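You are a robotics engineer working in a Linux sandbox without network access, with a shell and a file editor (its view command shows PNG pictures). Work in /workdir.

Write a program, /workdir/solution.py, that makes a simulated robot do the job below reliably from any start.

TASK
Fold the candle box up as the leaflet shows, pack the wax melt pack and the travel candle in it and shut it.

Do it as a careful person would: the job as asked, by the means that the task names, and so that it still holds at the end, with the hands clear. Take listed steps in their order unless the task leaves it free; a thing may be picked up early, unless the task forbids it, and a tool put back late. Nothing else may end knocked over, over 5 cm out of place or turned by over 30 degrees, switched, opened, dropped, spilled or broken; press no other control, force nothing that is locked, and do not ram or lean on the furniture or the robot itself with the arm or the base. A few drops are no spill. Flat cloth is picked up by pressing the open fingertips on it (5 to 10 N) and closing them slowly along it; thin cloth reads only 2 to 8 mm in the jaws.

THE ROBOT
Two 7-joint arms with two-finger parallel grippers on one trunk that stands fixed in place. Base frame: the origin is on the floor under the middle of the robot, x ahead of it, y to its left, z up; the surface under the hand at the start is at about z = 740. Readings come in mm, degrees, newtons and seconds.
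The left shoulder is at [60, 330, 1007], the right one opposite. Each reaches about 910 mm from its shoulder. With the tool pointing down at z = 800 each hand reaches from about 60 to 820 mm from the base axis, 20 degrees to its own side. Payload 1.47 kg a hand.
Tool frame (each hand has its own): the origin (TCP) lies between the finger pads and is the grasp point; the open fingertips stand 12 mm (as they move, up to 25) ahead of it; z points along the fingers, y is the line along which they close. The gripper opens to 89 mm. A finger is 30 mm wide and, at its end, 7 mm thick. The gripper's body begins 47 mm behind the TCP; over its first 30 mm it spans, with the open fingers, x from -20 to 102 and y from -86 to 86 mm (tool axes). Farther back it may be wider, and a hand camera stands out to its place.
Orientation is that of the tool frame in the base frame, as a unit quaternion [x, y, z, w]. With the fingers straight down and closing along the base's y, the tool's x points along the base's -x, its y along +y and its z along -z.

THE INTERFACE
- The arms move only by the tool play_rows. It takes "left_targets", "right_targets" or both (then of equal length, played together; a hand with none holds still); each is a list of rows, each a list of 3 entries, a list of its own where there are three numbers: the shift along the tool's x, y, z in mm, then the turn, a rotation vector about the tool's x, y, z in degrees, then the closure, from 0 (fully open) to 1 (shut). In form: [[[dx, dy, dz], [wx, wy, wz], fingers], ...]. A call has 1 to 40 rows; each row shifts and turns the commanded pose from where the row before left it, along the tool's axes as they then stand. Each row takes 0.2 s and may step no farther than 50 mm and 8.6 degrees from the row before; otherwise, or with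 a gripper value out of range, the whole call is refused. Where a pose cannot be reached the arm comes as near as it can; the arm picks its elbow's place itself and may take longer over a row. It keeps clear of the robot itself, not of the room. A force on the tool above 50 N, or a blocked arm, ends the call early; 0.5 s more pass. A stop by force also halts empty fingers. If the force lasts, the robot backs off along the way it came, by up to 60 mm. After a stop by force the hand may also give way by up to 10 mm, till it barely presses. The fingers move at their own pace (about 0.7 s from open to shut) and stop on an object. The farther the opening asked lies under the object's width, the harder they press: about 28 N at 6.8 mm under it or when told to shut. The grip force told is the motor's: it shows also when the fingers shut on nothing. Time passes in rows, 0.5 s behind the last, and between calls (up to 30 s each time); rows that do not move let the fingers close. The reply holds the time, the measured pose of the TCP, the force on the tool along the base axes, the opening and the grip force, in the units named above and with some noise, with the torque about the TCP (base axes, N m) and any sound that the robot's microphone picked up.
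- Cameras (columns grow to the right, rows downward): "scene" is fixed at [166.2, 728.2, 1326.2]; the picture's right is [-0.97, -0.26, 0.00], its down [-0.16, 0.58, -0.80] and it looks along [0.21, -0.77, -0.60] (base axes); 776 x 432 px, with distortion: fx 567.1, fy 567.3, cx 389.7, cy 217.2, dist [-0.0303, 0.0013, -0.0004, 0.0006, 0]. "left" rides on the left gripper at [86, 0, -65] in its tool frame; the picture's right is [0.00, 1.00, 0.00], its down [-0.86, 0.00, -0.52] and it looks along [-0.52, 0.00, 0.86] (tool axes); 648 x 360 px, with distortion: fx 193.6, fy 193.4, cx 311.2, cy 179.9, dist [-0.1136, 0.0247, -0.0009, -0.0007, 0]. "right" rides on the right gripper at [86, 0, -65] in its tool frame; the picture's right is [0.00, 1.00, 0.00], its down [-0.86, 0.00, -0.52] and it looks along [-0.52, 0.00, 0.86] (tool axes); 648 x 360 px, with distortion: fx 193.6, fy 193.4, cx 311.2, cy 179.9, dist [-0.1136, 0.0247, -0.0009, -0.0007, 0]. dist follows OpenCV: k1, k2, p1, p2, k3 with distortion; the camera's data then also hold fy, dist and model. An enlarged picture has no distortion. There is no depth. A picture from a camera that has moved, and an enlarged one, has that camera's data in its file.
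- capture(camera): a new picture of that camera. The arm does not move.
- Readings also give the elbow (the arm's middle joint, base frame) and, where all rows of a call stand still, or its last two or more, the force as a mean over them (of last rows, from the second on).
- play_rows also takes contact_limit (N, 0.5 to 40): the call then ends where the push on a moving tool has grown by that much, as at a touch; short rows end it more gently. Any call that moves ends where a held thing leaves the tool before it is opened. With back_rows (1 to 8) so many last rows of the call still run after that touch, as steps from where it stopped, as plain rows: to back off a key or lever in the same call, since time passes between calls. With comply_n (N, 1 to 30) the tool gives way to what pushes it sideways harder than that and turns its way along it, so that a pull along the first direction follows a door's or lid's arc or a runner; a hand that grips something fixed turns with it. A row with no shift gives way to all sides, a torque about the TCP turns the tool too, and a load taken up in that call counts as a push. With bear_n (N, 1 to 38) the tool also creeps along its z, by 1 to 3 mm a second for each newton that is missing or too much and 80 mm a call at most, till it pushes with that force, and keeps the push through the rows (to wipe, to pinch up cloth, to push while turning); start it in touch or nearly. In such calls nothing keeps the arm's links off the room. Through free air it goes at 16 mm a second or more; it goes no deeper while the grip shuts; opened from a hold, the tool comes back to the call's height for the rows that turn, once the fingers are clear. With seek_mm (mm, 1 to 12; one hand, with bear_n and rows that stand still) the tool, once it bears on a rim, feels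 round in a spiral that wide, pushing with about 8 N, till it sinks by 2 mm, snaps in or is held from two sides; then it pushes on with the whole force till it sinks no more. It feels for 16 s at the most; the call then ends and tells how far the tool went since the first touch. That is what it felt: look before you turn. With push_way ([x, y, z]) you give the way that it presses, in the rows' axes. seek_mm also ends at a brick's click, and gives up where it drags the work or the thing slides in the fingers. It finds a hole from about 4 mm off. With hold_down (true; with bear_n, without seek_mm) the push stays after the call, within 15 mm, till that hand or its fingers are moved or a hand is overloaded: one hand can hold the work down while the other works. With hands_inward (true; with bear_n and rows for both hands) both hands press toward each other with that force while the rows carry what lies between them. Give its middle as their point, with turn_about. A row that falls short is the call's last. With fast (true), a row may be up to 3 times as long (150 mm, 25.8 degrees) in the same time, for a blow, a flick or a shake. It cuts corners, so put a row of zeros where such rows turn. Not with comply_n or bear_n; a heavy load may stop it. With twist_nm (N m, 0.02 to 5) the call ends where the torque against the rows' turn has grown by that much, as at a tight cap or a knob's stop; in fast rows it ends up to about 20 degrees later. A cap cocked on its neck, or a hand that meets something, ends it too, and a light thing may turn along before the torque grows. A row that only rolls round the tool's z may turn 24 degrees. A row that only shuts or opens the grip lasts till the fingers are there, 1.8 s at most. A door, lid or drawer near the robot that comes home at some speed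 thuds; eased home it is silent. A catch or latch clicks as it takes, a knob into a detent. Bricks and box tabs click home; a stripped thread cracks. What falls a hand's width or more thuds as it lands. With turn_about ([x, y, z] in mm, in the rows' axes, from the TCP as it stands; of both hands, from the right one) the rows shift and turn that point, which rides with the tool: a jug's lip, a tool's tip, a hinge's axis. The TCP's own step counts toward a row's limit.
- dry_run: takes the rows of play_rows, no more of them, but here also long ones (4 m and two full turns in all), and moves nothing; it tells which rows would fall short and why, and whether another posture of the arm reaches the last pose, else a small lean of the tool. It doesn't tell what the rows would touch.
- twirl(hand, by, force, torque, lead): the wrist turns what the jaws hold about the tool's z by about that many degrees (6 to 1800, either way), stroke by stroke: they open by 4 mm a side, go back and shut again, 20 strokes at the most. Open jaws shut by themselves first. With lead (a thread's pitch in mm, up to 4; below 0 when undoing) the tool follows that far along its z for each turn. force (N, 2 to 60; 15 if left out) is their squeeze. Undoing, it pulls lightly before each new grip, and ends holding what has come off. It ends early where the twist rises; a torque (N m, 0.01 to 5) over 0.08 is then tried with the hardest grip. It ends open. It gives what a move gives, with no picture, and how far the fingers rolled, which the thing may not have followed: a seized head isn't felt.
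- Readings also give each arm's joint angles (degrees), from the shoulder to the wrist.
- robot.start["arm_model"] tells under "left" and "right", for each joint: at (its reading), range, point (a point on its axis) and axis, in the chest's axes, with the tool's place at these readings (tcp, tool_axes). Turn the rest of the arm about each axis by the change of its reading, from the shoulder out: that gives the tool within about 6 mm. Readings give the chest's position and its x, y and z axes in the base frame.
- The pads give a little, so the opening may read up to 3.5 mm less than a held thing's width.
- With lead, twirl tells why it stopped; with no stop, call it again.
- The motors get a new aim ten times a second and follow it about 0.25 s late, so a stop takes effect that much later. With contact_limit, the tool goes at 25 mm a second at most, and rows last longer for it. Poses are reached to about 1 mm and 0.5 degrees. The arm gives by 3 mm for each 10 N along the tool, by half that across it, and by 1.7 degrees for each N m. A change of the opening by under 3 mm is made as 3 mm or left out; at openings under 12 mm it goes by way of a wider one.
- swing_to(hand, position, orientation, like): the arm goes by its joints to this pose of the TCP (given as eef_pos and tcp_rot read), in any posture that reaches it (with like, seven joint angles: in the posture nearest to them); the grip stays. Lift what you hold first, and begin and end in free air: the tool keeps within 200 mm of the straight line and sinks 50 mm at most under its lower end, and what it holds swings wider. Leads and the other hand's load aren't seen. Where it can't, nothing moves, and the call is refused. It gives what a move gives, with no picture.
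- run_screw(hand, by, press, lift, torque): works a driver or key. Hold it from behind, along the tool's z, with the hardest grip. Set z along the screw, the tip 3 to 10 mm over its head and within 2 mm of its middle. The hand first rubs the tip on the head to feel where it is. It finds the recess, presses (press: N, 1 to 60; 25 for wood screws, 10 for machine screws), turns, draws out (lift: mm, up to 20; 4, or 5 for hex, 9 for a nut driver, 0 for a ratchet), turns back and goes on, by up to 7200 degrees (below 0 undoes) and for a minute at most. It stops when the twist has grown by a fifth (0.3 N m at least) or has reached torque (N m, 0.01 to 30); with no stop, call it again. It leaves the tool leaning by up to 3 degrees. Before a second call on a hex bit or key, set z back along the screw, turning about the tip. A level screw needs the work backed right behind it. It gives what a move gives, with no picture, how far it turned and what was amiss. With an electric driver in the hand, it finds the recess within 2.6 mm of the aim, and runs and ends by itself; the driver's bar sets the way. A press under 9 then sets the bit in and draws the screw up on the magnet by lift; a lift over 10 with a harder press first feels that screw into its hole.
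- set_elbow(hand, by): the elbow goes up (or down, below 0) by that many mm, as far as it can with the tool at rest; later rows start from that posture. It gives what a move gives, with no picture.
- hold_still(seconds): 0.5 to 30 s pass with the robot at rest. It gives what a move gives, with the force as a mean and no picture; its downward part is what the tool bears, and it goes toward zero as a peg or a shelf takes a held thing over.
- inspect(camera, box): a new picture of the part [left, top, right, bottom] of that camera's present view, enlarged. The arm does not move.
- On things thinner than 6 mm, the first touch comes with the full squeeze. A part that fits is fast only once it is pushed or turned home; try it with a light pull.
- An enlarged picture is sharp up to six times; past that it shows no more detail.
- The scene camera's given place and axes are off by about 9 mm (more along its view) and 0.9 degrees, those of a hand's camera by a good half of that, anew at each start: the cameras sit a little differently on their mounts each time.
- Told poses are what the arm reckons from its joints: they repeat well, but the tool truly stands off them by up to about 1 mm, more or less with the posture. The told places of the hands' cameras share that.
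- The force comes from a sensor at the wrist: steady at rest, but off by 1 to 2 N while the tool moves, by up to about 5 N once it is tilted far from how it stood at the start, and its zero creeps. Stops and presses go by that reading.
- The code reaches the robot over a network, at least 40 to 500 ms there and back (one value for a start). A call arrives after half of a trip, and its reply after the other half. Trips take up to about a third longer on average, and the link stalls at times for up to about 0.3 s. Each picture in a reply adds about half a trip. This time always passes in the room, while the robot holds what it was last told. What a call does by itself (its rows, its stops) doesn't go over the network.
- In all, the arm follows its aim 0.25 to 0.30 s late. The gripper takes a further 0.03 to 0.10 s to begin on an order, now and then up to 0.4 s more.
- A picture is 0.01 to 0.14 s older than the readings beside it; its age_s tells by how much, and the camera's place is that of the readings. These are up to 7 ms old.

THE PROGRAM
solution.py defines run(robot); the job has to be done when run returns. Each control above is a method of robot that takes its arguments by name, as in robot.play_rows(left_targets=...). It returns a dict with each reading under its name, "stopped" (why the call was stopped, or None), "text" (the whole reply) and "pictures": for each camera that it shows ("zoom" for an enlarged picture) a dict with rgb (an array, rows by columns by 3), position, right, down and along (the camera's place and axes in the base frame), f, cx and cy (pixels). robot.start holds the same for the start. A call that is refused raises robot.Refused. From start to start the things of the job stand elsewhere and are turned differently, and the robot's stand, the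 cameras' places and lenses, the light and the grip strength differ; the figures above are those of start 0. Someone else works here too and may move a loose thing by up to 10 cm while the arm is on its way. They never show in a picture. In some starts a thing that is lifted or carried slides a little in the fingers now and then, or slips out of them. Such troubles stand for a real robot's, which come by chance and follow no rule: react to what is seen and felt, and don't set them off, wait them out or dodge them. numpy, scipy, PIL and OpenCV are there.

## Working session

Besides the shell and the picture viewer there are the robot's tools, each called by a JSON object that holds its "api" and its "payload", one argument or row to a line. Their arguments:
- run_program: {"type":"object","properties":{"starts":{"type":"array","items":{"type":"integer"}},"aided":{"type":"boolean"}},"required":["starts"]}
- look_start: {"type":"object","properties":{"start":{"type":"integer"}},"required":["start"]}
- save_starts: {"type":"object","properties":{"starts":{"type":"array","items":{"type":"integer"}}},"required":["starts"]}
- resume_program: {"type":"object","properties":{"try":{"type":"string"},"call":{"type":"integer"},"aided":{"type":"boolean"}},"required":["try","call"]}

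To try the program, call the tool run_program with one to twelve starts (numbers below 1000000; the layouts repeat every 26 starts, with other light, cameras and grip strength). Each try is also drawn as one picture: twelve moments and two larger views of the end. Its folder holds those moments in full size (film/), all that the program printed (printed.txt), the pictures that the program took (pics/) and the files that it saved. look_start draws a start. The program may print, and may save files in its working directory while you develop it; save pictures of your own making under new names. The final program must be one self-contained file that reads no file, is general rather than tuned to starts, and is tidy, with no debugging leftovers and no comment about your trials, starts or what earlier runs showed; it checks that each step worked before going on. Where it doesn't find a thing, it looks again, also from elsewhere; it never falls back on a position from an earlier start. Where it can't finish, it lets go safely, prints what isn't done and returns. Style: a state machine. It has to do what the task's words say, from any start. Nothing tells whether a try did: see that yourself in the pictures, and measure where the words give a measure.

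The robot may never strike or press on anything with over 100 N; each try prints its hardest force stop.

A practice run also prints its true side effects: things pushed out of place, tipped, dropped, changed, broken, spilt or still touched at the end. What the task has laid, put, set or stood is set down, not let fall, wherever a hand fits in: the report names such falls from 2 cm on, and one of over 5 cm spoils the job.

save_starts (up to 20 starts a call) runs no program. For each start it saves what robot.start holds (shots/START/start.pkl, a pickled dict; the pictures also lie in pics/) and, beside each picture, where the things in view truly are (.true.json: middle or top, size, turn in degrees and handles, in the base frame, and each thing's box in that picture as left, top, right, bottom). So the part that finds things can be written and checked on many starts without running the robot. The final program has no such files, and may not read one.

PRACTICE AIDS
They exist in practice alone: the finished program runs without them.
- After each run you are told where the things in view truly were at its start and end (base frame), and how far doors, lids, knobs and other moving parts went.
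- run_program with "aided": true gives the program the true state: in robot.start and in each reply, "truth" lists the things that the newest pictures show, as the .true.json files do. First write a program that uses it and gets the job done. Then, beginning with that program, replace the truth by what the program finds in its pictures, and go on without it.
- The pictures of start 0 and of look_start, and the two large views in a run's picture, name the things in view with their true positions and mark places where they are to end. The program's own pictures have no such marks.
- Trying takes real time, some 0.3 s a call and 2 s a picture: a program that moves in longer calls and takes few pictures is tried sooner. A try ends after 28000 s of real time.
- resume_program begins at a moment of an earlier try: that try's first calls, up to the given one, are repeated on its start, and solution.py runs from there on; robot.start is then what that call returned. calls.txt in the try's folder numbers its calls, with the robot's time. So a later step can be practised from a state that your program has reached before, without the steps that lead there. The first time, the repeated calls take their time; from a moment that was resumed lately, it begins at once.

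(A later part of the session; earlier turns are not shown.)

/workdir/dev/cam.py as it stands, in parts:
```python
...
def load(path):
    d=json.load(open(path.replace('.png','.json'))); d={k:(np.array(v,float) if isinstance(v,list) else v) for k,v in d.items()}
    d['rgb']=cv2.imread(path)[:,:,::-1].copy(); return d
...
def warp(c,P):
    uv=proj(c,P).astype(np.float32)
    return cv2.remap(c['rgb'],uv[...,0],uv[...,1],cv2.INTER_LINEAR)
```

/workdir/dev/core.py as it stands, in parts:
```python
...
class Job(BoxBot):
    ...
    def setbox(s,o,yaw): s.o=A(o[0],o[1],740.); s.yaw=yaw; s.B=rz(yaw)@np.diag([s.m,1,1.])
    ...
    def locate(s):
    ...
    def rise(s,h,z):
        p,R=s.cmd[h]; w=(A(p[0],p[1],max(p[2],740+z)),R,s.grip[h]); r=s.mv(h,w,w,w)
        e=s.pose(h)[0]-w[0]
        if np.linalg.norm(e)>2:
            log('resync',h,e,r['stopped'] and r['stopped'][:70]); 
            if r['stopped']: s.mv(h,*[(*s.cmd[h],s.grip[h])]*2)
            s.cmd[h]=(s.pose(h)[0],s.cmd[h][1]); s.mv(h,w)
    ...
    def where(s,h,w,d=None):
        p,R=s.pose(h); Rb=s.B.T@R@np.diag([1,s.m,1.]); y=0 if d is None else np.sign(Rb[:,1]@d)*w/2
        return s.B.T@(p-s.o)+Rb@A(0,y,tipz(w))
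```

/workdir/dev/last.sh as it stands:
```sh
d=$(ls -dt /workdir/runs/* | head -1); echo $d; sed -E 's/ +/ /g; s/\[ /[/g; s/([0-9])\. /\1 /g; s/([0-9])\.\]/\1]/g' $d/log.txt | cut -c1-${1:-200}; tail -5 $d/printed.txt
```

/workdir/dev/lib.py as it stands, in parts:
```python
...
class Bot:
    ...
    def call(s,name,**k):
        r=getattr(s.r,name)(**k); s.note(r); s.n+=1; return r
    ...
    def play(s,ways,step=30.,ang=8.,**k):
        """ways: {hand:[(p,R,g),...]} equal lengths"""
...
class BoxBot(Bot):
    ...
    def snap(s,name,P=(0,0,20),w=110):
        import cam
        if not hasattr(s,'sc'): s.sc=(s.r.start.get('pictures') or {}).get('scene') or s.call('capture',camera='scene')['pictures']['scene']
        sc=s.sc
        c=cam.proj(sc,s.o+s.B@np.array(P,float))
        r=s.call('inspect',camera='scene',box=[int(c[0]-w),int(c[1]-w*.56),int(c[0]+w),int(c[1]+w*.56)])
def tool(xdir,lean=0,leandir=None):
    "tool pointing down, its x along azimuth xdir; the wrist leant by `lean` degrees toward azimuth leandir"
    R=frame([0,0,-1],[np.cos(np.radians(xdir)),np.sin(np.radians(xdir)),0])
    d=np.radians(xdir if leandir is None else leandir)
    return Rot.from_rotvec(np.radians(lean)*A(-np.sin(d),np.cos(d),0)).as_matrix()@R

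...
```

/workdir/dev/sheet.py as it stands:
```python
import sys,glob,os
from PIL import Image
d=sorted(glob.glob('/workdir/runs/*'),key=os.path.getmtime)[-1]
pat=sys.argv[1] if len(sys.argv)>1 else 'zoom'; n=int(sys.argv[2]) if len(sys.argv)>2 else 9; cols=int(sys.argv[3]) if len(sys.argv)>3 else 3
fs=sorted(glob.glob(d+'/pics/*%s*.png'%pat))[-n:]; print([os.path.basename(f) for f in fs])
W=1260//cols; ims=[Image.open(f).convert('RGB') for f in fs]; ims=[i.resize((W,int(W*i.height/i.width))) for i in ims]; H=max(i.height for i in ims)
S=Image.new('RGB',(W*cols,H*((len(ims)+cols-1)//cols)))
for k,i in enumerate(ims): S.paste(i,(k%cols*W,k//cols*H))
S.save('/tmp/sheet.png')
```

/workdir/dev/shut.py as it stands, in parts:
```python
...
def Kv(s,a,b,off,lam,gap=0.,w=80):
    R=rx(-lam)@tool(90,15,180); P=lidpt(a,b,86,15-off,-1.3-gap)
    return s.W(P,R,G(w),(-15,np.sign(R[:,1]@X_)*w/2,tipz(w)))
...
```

View /tmp/sheet.png

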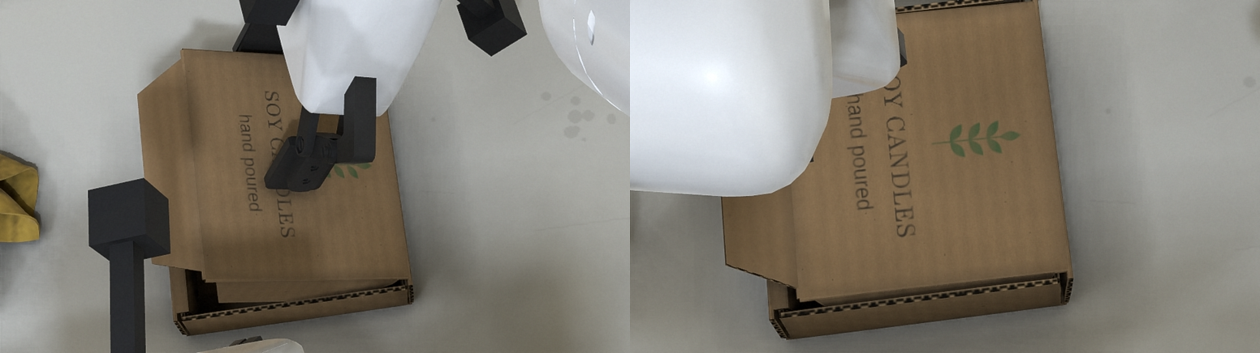

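```bash
cd /workdir; sed -n '240,275p' runs/049_start8/calls.txt | tr '\n' ';'
```

```text
240 580.2 s play_rows;241 581.8 s play_rows;242 583.4 s play_rows;243 585.0 s play_rows;244 587.1 s play_rows;245 589.7 s play_rows;246 590.1 s capture;247 590.7 s inspect;248 592.9 s play_rows;249 593.2 s capture;250 595.5 s play_rows;251 597.8 s play_rows;252 599.4 s play_rows;253 602.0 s play_rows;254 603.8 s play_rows;255 605.8 s play_rows;256 608.8 s play_rows;257 611.2 s play_rows;258 612.7 s play_rows;259 614.7 s play_rows;260 616.7 s play_rows;261 618.3 s play_rows;262 619.6 s play_rows;263 620.9 s play_rows;264 622.1 s play_rows;265 623.5 s play_rows;266 626.1 s play_rows;267 629.1 s play_rows;268 632.0 s play_rows;269 634.2 s play_rows;270 635.4 s play_rows;271 637.8 s play_rows;272 643.7 s hold_still;273 644.1 s inspect;
```

```bash
cd /workdir; cat >> dev/shut.py <<'E'
def flap_in(s,N=14):
    F,K=s.F,s.K
    p,Rk=s.cmd[K]; s.mv(K,(p+s.B@A(-10,40,50),Rk,s.grip[K])); s.st('K off'); s.locate()
    R=tool(-90,8,90); P=lambda y,z: s.W(A(0,y,z),R,1,(-15,0,TIP))
    RK=tool(90,35,90); T=lambda y,z: s.W(A(0,y,z),RK,1,(-15,0,TIP))
    s.play({K:[T(110,110),T(85,32)],F:[P(-90,130),P(-85,56)]}); s.mv(K,T(64,32),step=5); s.st('K behind')
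    s.mv(F,P(-70,54),P(-62,52),P(-56,54),P(-50,58),P(-45,62),step=3); s.st('folded')
    way=(s.cmd[F][1].T@s.B@Y_).tolist(); tip=lambda: s.tip(F,(-15,0,TIP))
    s.mv(F,*[(*s.cmd[F],1)]*8,bear_n=N,push_way=way); s.st('bear %s'%tip())
    for z in (56,50,43):
        p,Rf=s.cmd[F]; q=(p+UP*(z-tip()[2]),Rf,1)
        s.mv(F,q,q,q,step=2,bear_n=N,push_way=way); s.st('z %d %s'%(z,tip()))
    y=tip()[1]; yk=s.tip(K,(-15,0,TIP))[1]
    s.play({F:[P(y-12,46)]*2,K:[T(yk+10,32)]*2},step=4); s.st('back'); s.rise(F,70); s.st('F up')
    R=tool(-90); s.mv(F,s.at(A(0,y+3,85),R,0)); s.mv(F,s.at(A(0,y+3,62),R,0),s.at(A(0,y+3,41),R,0),step=4); s.st('pressing')
    s.mv(F,*[(*s.cmd[F],1)]*6,bear_n=12); s.st('pressed %s'%s.where(F,0))
    s.rise(F,150); s.st('F clear'); s.mv(K,T(95,40),T(150,150)); s.mv(F,s.at(A(0,-200,200),R,0)); s.snap('a',(0,0,40),80)
    for i in range(2): s.call('hold_still',seconds=15); s.st('clear'); log(s.ang())
E
cat > solution.py <<'E'
import sys; sys.path.insert(0,'/workdir/dev')
from shut import *
def run(robot):
    s=Job(robot); s.setbox((432.8,25),183.2); F,K=s.F,s.K; s.st('begin')
    s.mv(K,Kv(s,91,63,18,28,-1),*[Kv(s,91,71,18,22,-1)]*3,step=4); s.st('phi 20')
    flap_in(s)
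E
```

```text
(no output)
```

{"api": "resume_program", "payload": {
  "try": "049_start8",
  "call": 245,
  "aided": true
}}

```text
start 8: the program ran to its end; ended at 667 s after 24 calls; force stops 0; side effects: none; picture: runs/050_start8/film.png
truly, at the start (base frame, mm): candle box middle [436.0, -4.0, 741.0], turned 170.0 degrees; wax melt pack middle [610.0, -216.0, 752.0], turned 137.0 degrees; candle box inside top [436.0, -6.0, 743.0], turned 170.0 degrees; travel candle middle [617.0, 73.0, 754.0], turned -82.0 degrees; candle box lid middle [407.0, -164.0, 741.0], turned to -0.0 degrees (shut 90.0, open 0.0); candle box lid flap middle [393.0, -237.0, 741.0], turned to 0.0 degrees (shut 90.0, open 0.0); candle box left lid wing middle [484.0, -181.0, 741.0], turned to 0.0 degrees (shut 90.0, open 0.0); candle box right lid wing middle [329.0, -152.0, 741.0], turned to 0.0 degrees (shut 90.0, open 0.0); candle box back wall middle [421.0, -87.0, 741.0], turned to -0.0 degrees (shut 90.0, open 0.0); candle box left back ear middle [508.0, -102.0, 741.0], turned to 0.0 degrees (shut 90.0, open 0.0); yellow t-shirt middle [440.0, 286.0, 768.0], its own corners (two of the hem, then the upper outer ends) [[377.0, 304.0, 742.0], [406.0, 217.0, 742.0], [436.0, 190.0, 741.0], [396.0, 368.0, 741.0]], the middle of its top edge [540.0, 265.0, 742.0], 20% lying open; candle box right back ear middle [334.0, -70.0, 741.0], turned to 0.0 degrees (shut 90.0, open 0.0); candle box inner wall middle [459.0, 123.0, 741.0], turned to 0.0 degrees (shut 90.0, open 0.0); candle box wall top middle [455.0, 101.0, 741.0], turned to 0.0 degrees (shut 90.0, open 0.0); candle box right front ear middle [364.0, 95.0, 741.0], turned to -0.0 degrees (shut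 90.0, open 0.0); candle box front wall middle [451.0, 78.0, 741.0], turned to -0.0 degrees (shut 90.0, open 0.0)
truly, at the end (base frame, mm): candle box middle [437.0, 34.0, 741.0], turned -176.0 degrees; wax melt pack middle [461.0, 30.0, 755.0], turned -177.0 degrees; candle box inside top [437.0, 33.0, 743.0], turned -176.0 degrees; travel candle middle [405.0, 26.0, 757.0], turned -81.0 degrees; candle box lid flap middle [441.0, -31.0, 895.0], turned to 65.4 degrees (shut 90.0, open 0.0); candle box lid middle [442.0, -50.0, 831.0], turned to 42.9 degrees (shut 90.0, open 0.0); candle box right lid wing middle [370.0, -42.0, 833.0], turned to 61.5 degrees (shut 90.0, open 0.0); candle box left lid wing middle [513.0, -32.0, 833.0], turned to 61.6 degrees (shut 90.0, open 0.0); candle box back wall middle [442.0, -42.0, 757.0], turned to 51.4 degrees (shut 90.0, open 0.0); candle box right back ear middle [394.0, -31.0, 761.0], turned to 85.6 degrees (shut 90.0, open 0.0); candle box left back ear middle [488.0, -25.0, 761.0], turned to 85.7 degrees (shut 90.0, open 0.0); yellow t-shirt middle [440.0, 284.0, 766.0], its own corners (two of the hem, then the upper outer ends) [[376.0, 304.0, 742.0], [406.0, 216.0, 742.0], [438.0, 189.0, 741.0], [396.0, 368.0, 741.0]], the middle of its top edge [540.0, 265.0, 742.0], 21% lying open; candle box wall top middle [433.0, 95.0, 781.0], turned to 86.2 degrees (shut 90.0, open 0.0); candle box right side middle [367.0, 30.0, 761.0], turned to 88.8 degrees (shut 90.0, open 0.0); candle box left side middle [506.0, 39.0, 761.0], turned to 88.9 degrees (shut 90.0, open 0.0); candle box front wall middle [433.0, 99.0, 761.0], turned to 89.2 degrees (shut 90.0, open 0.0)
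truly, parts that move: candle box lid turns from 90 (shut) to 0 (open) degrees: -0 at the start, -0 to 74.8 on the way, 42.9 at the end; candle box lid flap turns from 90 (shut) to 0 (open) degrees: 0 at the start, 0 to 114.5 on the way, 65.4 at the end; candle box left lid wing turns from 90 (shut) to 0 (open) degrees: 0 at the start, 0 to 105.2 on the way, 61.6 at the end; candle box right lid wing turns from 90 (shut) to 0 (open) degrees: 0 at the start, 0 to 105.7 on the way, 61.5 at the end; candle box back wall turns from 90 (shut) to 0 (open) degrees: -0 at the start, -0 to 90.7 on the way, 51.4 at the end; candle box left back ear turns from 90 (shut) to 0 (open) degrees: 0 at the start, 0 to 90.1 on the way, 85.7 at the end; candle box right back ear turns from 90 (shut) to 0 (open) degrees: 0 at the start, 0 to 90.1 on the way, 85.6 at the end; candle box inner wall turns from 90 (shut) to 0 (open) degrees: 0 at the start, 0 to 92.7 on the way, 92.7 at the end
```

```bash
cd /workdir; sh dev/last.sh 420; python dev/sheet.py zoom 1 2
```

```text
/workdir/runs/050_start8
#0 begin K[-0.5 0.9 0.4] LID=62 LW=86 LS=89 FL=55 LBE=90 WT=86 BW=91 LFE=90 IW=93 FW=89 RW=86 RBE=90 box[-4 -7 0 1 0] 
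#1 phi 20 K[0.5 0.6 2.7] LID=71 box[-5 -7 0 1 0] 
#2 K off box[-5 -7 0 1 0] 
locate [437 32.1] 183.7 4
#5 K behind K[-0.1 1.1 -0.3] RS=89 
#6 folded F[-0.3 -2.1 0.9] K[-0.4 3.1 -0.5] FL=110 BW=85 LID=64 box[0 -3 0 0 0] 
#7 bear [-1.5 -35.9 64.5] F[1.1 -11.7 8.8] K[-0.3 8.6 -0.4] FL=114 BW=80 RBE=88 LBE=88 LID=68 box[-2 -2 2 -1 1] 
#8 z 56 [-3.2 -38.1 59.6] F[1.5 -16.4 15.4] K[-0.2 10.2 -0.4] FL=112 box[-3 0 0 -2 0] 
#9 z 50 [-1.4 -43.1 45.7] F[-1.1 -14.8 7.3] K[0.4 13.8 1 ] FL=104 BW=84 LID=75 box[-3 3 2 0 1] 
#10 z 43 [-1.4 -44.6 43.5] F[-0.1 -15.2 7.5] K[-0 13.2 1.2] box[-3 4 1 0 0] 
#11 back FL=84 box[0 10 0 0 0] 
resync left [-1.2 -7.9 -3.5] None
#13 F up FL=66 box[0 10 0 0 0] 
#15 pressing BW=57 LID=43 RBE=86 LBE=86 RW=62 LW=62 box[1 -2 0 0 0] 
#16 pressed [-0.5 -41.3 26.3] F[5.4 -1.8 12.4] K[-0.8 0.8 -0.4] box[0 -2 0 0 0] 
resync left [-1 0.6 -5.4] None
#18 F clear K[-0.7 0.6 -0.5] box[0 -2 0 0 0] 
#23 clear BW=51 box[0 -2 0 0 0] 
{'lid': 42.9, 'left lid wing': 61.6, 'left side': 88.9, 'lid flap': 65.4, 'left back ear': 85.7, 'wall top': 86.2, 'back wall': 51.4, 'left front ear': 89.5, 'inner wall': 92.7, 'front wall': 89.2, 'right lid wing': 61.5, 'right back ear': 85.6, 'right side': 88.8}
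#24 clear box[0 -2 0 0 0] 
{'lid': 42.9, 'left lid wing': 61.6, 'left side': 88.9, 'lid flap': 65.4, 'left back ear': 85.7, 'wall top': 86.2, 'back wall': 51.4, 'left front ear': 89.5, 'inner wall': 92.7, 'front wall': 89.2, 'right lid wing': 61.5, 'right back ear': 85.6, 'right side': 88.8}
['321_zoom.png']
```

```bash
cd /workdir; cat >> dev/shut.py <<'E'
def flap_in(s,N=11):
    F,K=s.F,s.K
    p,Rk=s.cmd[K]; s.mv(K,(p+s.B@A(-10,40,50),Rk,s.grip[K])); s.st('K off'); s.locate()
    R=tool(-90,8,90); P=lambda y,z: s.W(A(0,y,z),R,1,(-15,0,TIP))
    RK=tool(90,30,90); T=lambda y,z: s.W(A(0,y,z),RK,1,(-15,0,TIP))
    s.play({K:[T(110,110),T(85,36)],F:[P(-100,130),P(-64,105)]}); s.mv(K,T(61,36),step=4); s.st('K behind')
    tip=lambda h=F: s.tip(h,(-15,0,TIP))
    s.mv(F,P(-63,74),step=8); s.st('above')
    for z,y in ((68,57),(64,50),(60,41)):
        s.play({F:[P(-63,z)]*2,K:[T(y,36)]*2},step=2.5); s.st('fold %s %s'%(tip(),tip(K)))
    way=(s.cmd[K][1].T@s.B@-Y_).tolist()
    s.mv(K,*[(*s.cmd[K],1)]*8,bear_n=N,push_way=way,hold_down=True); s.st('bear %s %s'%(tip(),tip(K)))
    for z in (54,48,42):
        s.mv(F,*[P(-63,z)]*2,step=2); s.st('z %d %s'%(z,tip()))
    y=tip()[1]; yk=tip(K)[1]; s.snap('a',(0,-50,40),60)
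    s.play({F:[P(y-10,46)]*2,K:[T(yk+2,36)]*2},step=4); s.st('back'); s.rise(F,70); s.st('F up')
    if s.now('FL')<80: return
    R=tool(-90); s.mv(F,s.at(A(0,y+3,85),R,0)); s.mv(F,s.at(A(0,y+3,62),R,0),s.at(A(0,y+3,41),R,0),step=4); s.st('pressing')
    s.mv(F,*[(*s.cmd[F],1)]*6,bear_n=12); s.st('pressed %s'%s.where(F,0))
    s.rise(F,150); s.st('F clear'); s.mv(K,T(95,40),T(150,150)); s.mv(F,s.at(A(0,-200,200),R,0)); s.snap('a',(0,0,40),80)
    for i in range(2): s.call('hold_still',seconds=15); s.st('clear'); log(s.ang())
E
```

```text
(no output)
```

{"api": "resume_program", "payload": {
  "try": "049_start8",
  "call": 245,
  "aided": true
}}

```text
start 8: the program ran to its end; ended at 668 s after 27 calls; force stops 0; side effects: none; picture: runs/051_start8/film.png
truly, at the start (base frame, mm): candle box middle [436.0, -4.0, 741.0], turned 170.0 degrees; wax melt pack middle [610.0, -216.0, 752.0], turned 137.0 degrees; candle box inside top [436.0, -6.0, 743.0], turned 170.0 degrees; travel candle middle [617.0, 73.0, 754.0], turned -82.0 degrees; candle box lid middle [407.0, -164.0, 741.0], turned to -0.0 degrees (shut 90.0, open 0.0); candle box lid flap middle [393.0, -237.0, 741.0], turned to 0.0 degrees (shut 90.0, open 0.0); candle box left lid wing middle [484.0, -181.0, 741.0], turned to 0.0 degrees (shut 90.0, open 0.0); candle box right lid wing middle [329.0, -152.0, 741.0], turned to 0.0 degrees (shut 90.0, open 0.0); candle box back wall middle [421.0, -87.0, 741.0], turned to -0.0 degrees (shut 90.0, open 0.0); candle box left back ear middle [508.0, -102.0, 741.0], turned to 0.0 degrees (shut 90.0, open 0.0); yellow t-shirt middle [440.0, 286.0, 768.0], its own corners (two of the hem, then the upper outer ends) [[377.0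, 304.0, 742.0], [406.0, 217.0, 742.0], [436.0, 190.0, 741.0], [396.0, 368.0, 741.0]], the middle of its top edge [540.0, 265.0, 742.0], 20% lying open; candle box right back ear middle [334.0, -70.0, 741.0], turned to 0.0 degrees (shut 90.0, open 0.0); candle box inner wall middle [459.0, 123.0, 741.0], turned to 0.0 degrees (shut 90.0, open 0.0); candle box wall top middle [455.0, 101.0, 741.0], turned to 0.0 degrees (shut 90.0, open 0.0); candle box right front ear middle [364.0, 95.0, 741.0], turned to -0.0 degrees (shut 90.0, open 0.0); candle box front wall middle [451.0, 78.0, 741.0], turned to -0.0 degrees (shut 90.0, open 0.0)
truly, at the end (base frame, mm): candle box middle [434.0, 60.0, 741.0], turned -177.0 degrees; candle box inside top [434.0, 58.0, 743.0], turned -177.0 degrees; candle box back wall middle [438.0, -5.0, 761.0], turned to 86.5 degrees (shut 90.0, open 0.0); candle box left back ear middle [484.0, 2.0, 761.0], turned to 89.2 degrees (shut 90.0, open 0.0); candle box right back ear middle [390.0, -3.0, 761.0], turned to 89.2 degrees (shut 90.0, open 0.0); yellow t-shirt middle [440.0, 284.0, 766.0], its own corners (two of the hem, then the upper outer ends) [[376.0, 304.0, 742.0], [406.0, 216.0, 742.0], [438.0, 189.0, 741.0], [396.0, 368.0, 741.0]], the middle of its top edge [540.0, 265.0, 742.0], 21% lying open; candle box wall top middle [431.0, 121.0, 781.0], turned to 86.2 degrees (shut 90.0, open 0.0); candle box lid flap middle [431.0, 113.0, 772.0], turned to 88.2 degrees (shut 90.0, open 0.0); candle box lid middle [434.0, 53.0, 784.0], turned to 90.1 degrees (shut 90.0, open 0.0); candle box front wall middle [430.0, 124.0, 761.0], turned to 89.2 degrees (shut 90.0, open 0.0); candle box inner wall middle [431.0, 117.0, 762.0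], turned to 92.7 degrees (shut 90.0, open 0.0); candle box right front ear middle [385.0, 118.0, 761.0], turned to 89.5 degrees (shut 90.0, open 0.0); candle box left lid wing middle [499.0, 60.0, 770.0], turned to 86.7 degrees (shut 90.0, open 0.0); candle box right lid wing middle [369.0, 52.0, 770.0], turned to 86.7 degrees (shut 90.0, open 0.0); candle box left side middle [503.0, 64.0, 761.0], turned to 88.8 degrees (shut 90.0, open 0.0); candle box right side middle [365.0, 56.0, 761.0], turned to 88.8 degrees (shut 90.0, open 0.0)
truly, parts that move: candle box lid turns from 90 (shut) to 0 (open) degrees: -0 at the start, -0 to 92 on the way, 90.1 at the end; candle box lid flap turns from 90 (shut) to 0 (open) degrees: 0 at the start, 0 to 99.8 on the way, 88.2 at the end; candle box left lid wing turns from 90 (shut) to 0 (open) degrees: 0 at the start, 0 to 86.8 on the way, 86.7 at the end; candle box right lid wing turns from 90 (shut) to 0 (open) degrees: 0 at the start, 0 to 86.8 on the way, 86.7 at the end; candle box back wall turns from 90 (shut) to 0 (open) degrees: -0 at the start, -0 to 90.6 on the way, 86.5 at the end; candle box left back ear turns from 90 (shut) to 0 (open) degrees: 0 at the start, 0 to 89.2 on the way, 89.2 at the end; candle box right back ear turns from 90 (shut) to 0 (open) degrees: 0 at the start, 0 to 89.2 on the way, 89.2 at the end; candle box inner wall turns from 90 (shut) to 0 (open) degrees: 0 at the start, 0 to 92.7 on the way, 92.7 at the end
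```

```bash
cd /workdir; sh dev/last.sh 420; python dev/sheet.py zoom 2 2
```

```text
/workdir/runs/051_start8
#0 begin K[-0.5 0.9 0.4] LID=62 LW=86 LS=89 FL=55 WT=86 BW=91 IW=93 FW=89 RW=86 RS=89 box[-4 -7 0 1 0] 
#1 phi 20 K[0.5 0.6 2.7] LID=71 box[-5 -7 0 1 0] 
#2 K off box[-5 -7 0 1 0] 
locate [437 32.2] 183.7 5
#5 K behind K[-0.2 1.2 -0.3] box[0 -5 0 0 0] 
#6 above F[-0.3 -0.4 1 ] FL=61 LID=69 box[0 -5 0 0 0] 
#7 fold [0.2 -63.7 67.4] [-0.5 58.1 35.7] F[-0.3 -2.2 1.8] K[-0.1 4 -0.1] FL=77 box[0 -7 0 0 0] 
#8 fold [0.2 -64.1 63.5] [-1 52.9 35.7] F[-0.4 -4 2.1] K[-0.3 6.2 0.5] FL=97 LID=71 box[-1 -12 0 0 0] 
#9 fold [-0.2 -67.7 59.5] [-1.9 49.2 35.6] F[-0.3 -10 3.8] K[0.3 13.9 2.4] FL=100 LID=72 box[-2 -16 0 0 0] 
#10 bear [-0.2 -67.8 59.3] [-1.9 49.4 35.5] F[-0.3 -10 3.8] K[-1.1 10.4 1 ] box[-2 -16 0 0 0] 
#11 z 54 [-0.2 -68.5 53.8] F[-0.7 -10.8 3.5] K[-0.2 12 1.7] FL=97 BW=89 LID=77 box[-2 -16 0 0 0] 
#12 z 48 [-0.1 -69 47.6] F[-0.8 -10.9 2.9] K[-0.8 11 1.2] FL=94 LID=81 box[-2 -16 0 0 0] 
#13 z 42 [-0.1 -68.9 41.9] F[-0.4 -10.5 3.9] K[-0 12 1.7] FL=91 BW=86 LID=86 box[-2 -16 0 0 0] 
#16 back RBE=89 box[1 -20 0 0 0] 
#17 F up box[1 -20 0 0 0] 
#19 pressing F[1.4 -16.1 6.2] K[0.1 14.1 2.4] FL=87 LID=92 box[-1 -9 0 0 0] 
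#20 pressed [-1.6 -76.5 42.1] F[3.1 -17.9 11.3] K[-0.3 14.3 2.4] box[-1 -9 0 0 0] 
resync left [-1.2 -8.9 -5.7] None
#22 F clear LID=90 box[1 -28 0 -1 0] 
#26 clear LBE=89 RFE=90 box[1 -28 0 -1 0] 
{'lid': 90.1, 'left lid wing': 86.7, 'left side': 88.8, 'lid flap': 88.2, 'wall top': 86.2, 'back wall': 86.5, 'inner wall': 92.7, 'front wall': 89.2, 'right lid wing': 86.7, 'right side': 88.8, 'right back ear': 89.2, 'left back ear': 89.2, 'right front ear': 89.5}
#27 clear box[1 -28 0 -1 0] 
{'lid': 90.1, 'left lid wing': 86.7, 'left side': 88.8, 'lid flap': 88.2, 'wall top': 86.2, 'back wall': 86.5, 'inner wall': 92.7, 'front wall': 89.2, 'right lid wing': 86.7, 'right side': 88.8, 'right back ear': 89.2, 'left back ear': 89.2, 'right front ear': 89.5}
['313_zoom.png', '323_zoom.png']
```

View /tmp/sheet.png

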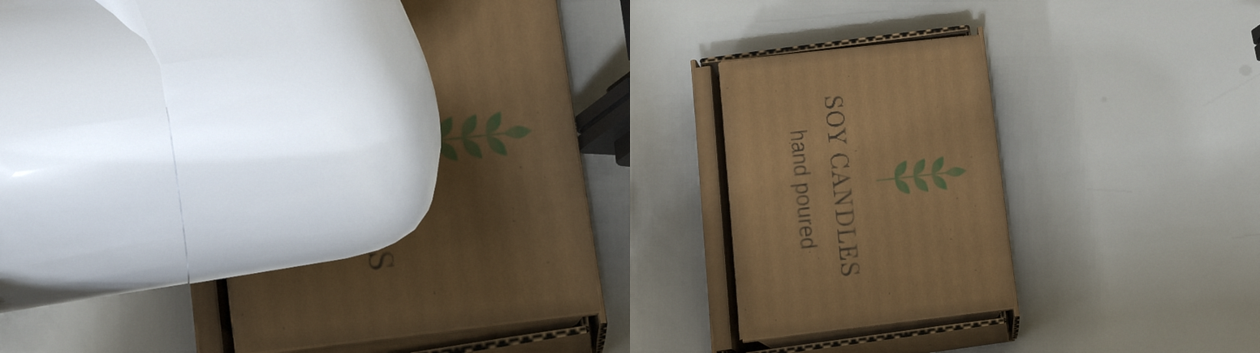

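```bash
cd /workdir
cat runs/025_start8/solution.py runs/026_start8/solution.py runs/041_start8/solution.py | grep -v "^import\|^from"; sed -E 's/ +/ /g; s/\[ /[/g' runs/025_start8/log.txt | cut -c1-150
```

```text
def run(robot):
    b=Job(robot)
    b.precrease_near(); b.fold_side(1); b.precrease_far((430,10,180)); b.fold_side(-1); b.locate(); b.st('end')
def run(robot):
    b=Job(robot); b.locate(); b.rise(b.F,110); b.rise(b.K,110)
    b.ears(-1); b.ears(1); b.front_up(); b.roll()
def run(robot):
    s=Job(robot); s.locate(); s.rise(s.K,110)
    s.front()
locate [436. -4.3] 169.5 5
swing left cost 1.1 [55.3 -11.1 -10.1 129.1 -2.2 61.8 126. ] [49.2 -11. -4.3 129.1 -1. 61.9 124.7] [-0.4 0.4 -0.3] None
swing right cost 2.1 [36.2 18.2 -5.9 102.2 5. 62.8 128.6] [37.9 18.4 -7.9 102. 5.8 63. 128. ] [-0.1 0.1 -0.1] None
#8 t24 hold L [90.2 -19.8 2.4] [3.7 -3.9 14.7] R [-85.4 25.1 148.6] [-0. 0.1 0. ] box([-1.1 0.5 2. ] yaw+0 tilt0) 
locate [436.6 -4.8] 169.6 6
#13 t34 edge z0=1.5 r=3.0 f=4.4 L [90.7 -20. 2.4] [3.3 -3.5 14.5] R [-77.7 25.8 0.1] [-4.4 0.2 0. ] box([0.6 0.3 2. ] yaw-1 tilt0) 
#14 t40 lifted L [90.1 -19.7 2.4] [2.4 -3. 15.4] R [-23.7 25.1 122.9] [-0. 0.2 -0.2] RS=4 FW=1 BW=1 LS=1 RW=1 box([-0.6 1.1 6. ] yaw-1 tilt4) 
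#17 t50 precreased L [92.2 -20.9 58.2] [0.3 0.3 -0.5] R [-95.5 25.4 88.2] [-0.1 -0.1 -0.1] RS=9 LS=1 FW=1 box([-0.4 0.1 2. ] yaw+0 tilt0) 
#22 t60 hold L [126.5 -10.4 94.1] [-0.2 0.3 0. ] R [-33.7 3.1 3.6] [7.3 7.7 30.1] LS=1 FW=1 RS=9 box([-2. -2.2 1. ] yaw+0 tilt0) 
locate [438.8 -3.3] 169.6 6
#26 t71 peak L [43.7 -4.6 23.4] [3.6 -0.1 3.8] R [-34.6 3.1 3.8] [3.4 4.4 28.8] RS=132 LS=1 box([-2.9 -1.8 1. ] yaw+0 tilt0) 
#27 t82 held L [43.2 -4.5 23.3] [2.4 -0.2 3. ] R [-35.4 3.2 3.6] [2.5 3.7 28.4] RS=133 LS=1 box([-2.9 -1.8 1. ] yaw+0 tilt0) 
#30 t87 folded L [87.9 -4.5 72.5] [-0.1 0.3 -0.1] R [-35.5 3.1 3.6] [2.3 3.5 28.2] LS=1 RS=79 box([-2.9 -1.8 1. ] yaw+0 tilt0) 
#31 t88 side done L [87.2 -5. 72.3] [-0.1 0.3 -0.2] R [-30. 7.2 58.7] [0.2 0. -0.2] RS=79 LS=1 box([-2.9 -1.8 2. ] yaw+0 tilt0) 
locate [442.2 -2.3] 169.7 6
#36 t96 pinched 2.8 L [74.3 -9.6 11.3] [-0.3 0.2 -0.1] R [-117.9 61.7 112.8] [-0. 0.1 -0.1] RS=76 LS=1 RW=1 box([2.2 0.1 2. ] yaw+0 tilt0) 
#37 t99 slid L [74.7 -9.7 11.4] [-0.3 0.6 1.1] R [-117.2 94. 112.7] [-0.1 0.1 -0.1] RS=76 LS=1 RW=1 box([3. 0. 1.] yaw+0 tilt0) 
#40 t105 hold L [73.5 -9.6 11.5] [-2. -0. 1.5] R [-90. 26.2 4.7] [4. 2.9 15.6] RS=76 LBE=1 box([2. 0. 2.] yaw+0 tilt0) 
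#41 t110 lifted L [36.2 -10.1 97.8] [9.6 -5.2 4.4] R [-92.5 26.6 6.4] [0.5 2.5 14.1] RS=81 LS=29 LBE=1 BW=3 LW=6 LID=8 box([-14. -0. 48.] yaw+0 tilt37
#47 t123 precreased L [92.1 -10.1 81.1] [-0.2 0.2 -0.3] R [-89.1 26.6 70.3] [-0.1 0.1 -0.2] RS=76 LS=10 LBE=1 FW=1 LW=2 box([2. 0. 2.] yaw+0 tilt0) 
#52 t132 hold L [31.5 -4. 2.6] [7.8 -8.2 29.3] R [-123.4 10.1 92.2] [0.1 0.1 -0.1] RS=76 FW=1 LS=10 LBE=1 RW=1 box([1. 2. 1.] yaw+0 tilt0) 
locate [429. 8.3] 179.9 6
#56 t143 peak L [30.1 -4.7 2.5] [6.6 -7.1 28.3] R [-45.8 6.6 24. ] [-5.9 1.9 4. ] LS=134 RS=76 LBE=-0 LFE=-1 LW=1 box([0. 0.3 1. ] yaw+0 tilt0) 
#57 t154 held L [29.9 -4.5 2.5] [6.4 -7. 29.5] R [-45.7 6.7 23.8] [-5.8 1.9 3.9] LS=135 RS=76 LBE=-2 LFE=-2 LW=1 box([-1. 0.3 1. ] yaw+0 tilt0) 
#60 t160 folded L [29.8 -4.3 2.5] [6.2 -6.7 28.9] R [-85. 5.8 69.9] [-0.3 -0.3 -0.6] RS=76 LS=80 LBE=-1 LFE=-1 RW=1 box([-1. 1.3 1. ] yaw+0 tilt0) 
#61 t161 side done L [30.7 -6.2 62.8] [-0.4 0.2 0.4] R [-85.4 5.5 70.2] [-0. 0.1 0.1] LS=80 RS=76 LBE=-1 LFE=-1 LW=1 box([-1. 0.3 2. ] yaw+0 tilt0) 
locate [430. 7.5] 180.1 6
#62 t161 end L [31.6 -7.2 62.8] [-0.4 0.2 0.4] R [-84.5 5.1 70.2] [0. 0.1 0.1] LS=80 RS=76 LBE=-1 LFE=-1 LW=1 box([-0. -0.5 2. ] yaw-0 tilt0) 
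```

```bash
cd /workdir; python - <<'E'
import sys; sys.path.insert(0,'dev')
from lib import *; import cam
rows=[]
for i in (0,2,9,13,17,24):
    st=pickle.load(open(f'shots/{i}/start.pkl','rb'))
    X,Y=np.meshgrid(np.arange(800,100,-2.5),np.arange(560,-520,-2.5),indexing='ij')
    P=np.stack([X,Y,np.full_like(X,741)],-1)
    ims=[]
    for k in('scene','left','right'):
        c=dict(st['pictures'][k]); 
        for a in('position','right','down','along'): c[a]=np.array(c[a],float)
        ims.append(cam.warp(c,P))
    rows.append(np.hstack(ims))
print({k:(v if k!='rgb' else v.shape) for k,v in st['pictures']['left'].items()}); print(st.keys())
cv2.imwrite('/tmp/v.png',np.vstack(rows)[:,:,::-1])
E
```

```text
{'position': array([ 355.5,  299.4, 1049.1]), 'right': array([-0.,  1.,  0.]), 'down': array([0.9, 0. , 0.5]), 'along': array([ 0.5,  0. , -0.9]), 'f': 193.6, 'cx': 311.2, 'cy': 179.9, 'fy': 193.4, 'dist': array([-0.1,  0. , -0. , -0. ,  0. ]), 'model': 'radial', 'age_s': 0.098, 'rgb': (360, 648, 3)}
dict_keys(['stopped', 'text', 't', 'left_eef_pos', 'left_tcp_rot', 'left_contact_force', 'left_ft_torque', 'left_grip_width', 'left_gripper_force', 'left_joint angles', 'left_elbow', 'right_eef_pos', 'right_tcp_rot', 'right_contact_force', 'right_ft_torque', 'right_grip_width', 'right_gripper_force', 'right_joint angles', 'right_elbow', 'chest position', 'chest axes', 'pictures', 'arm_model'])
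```

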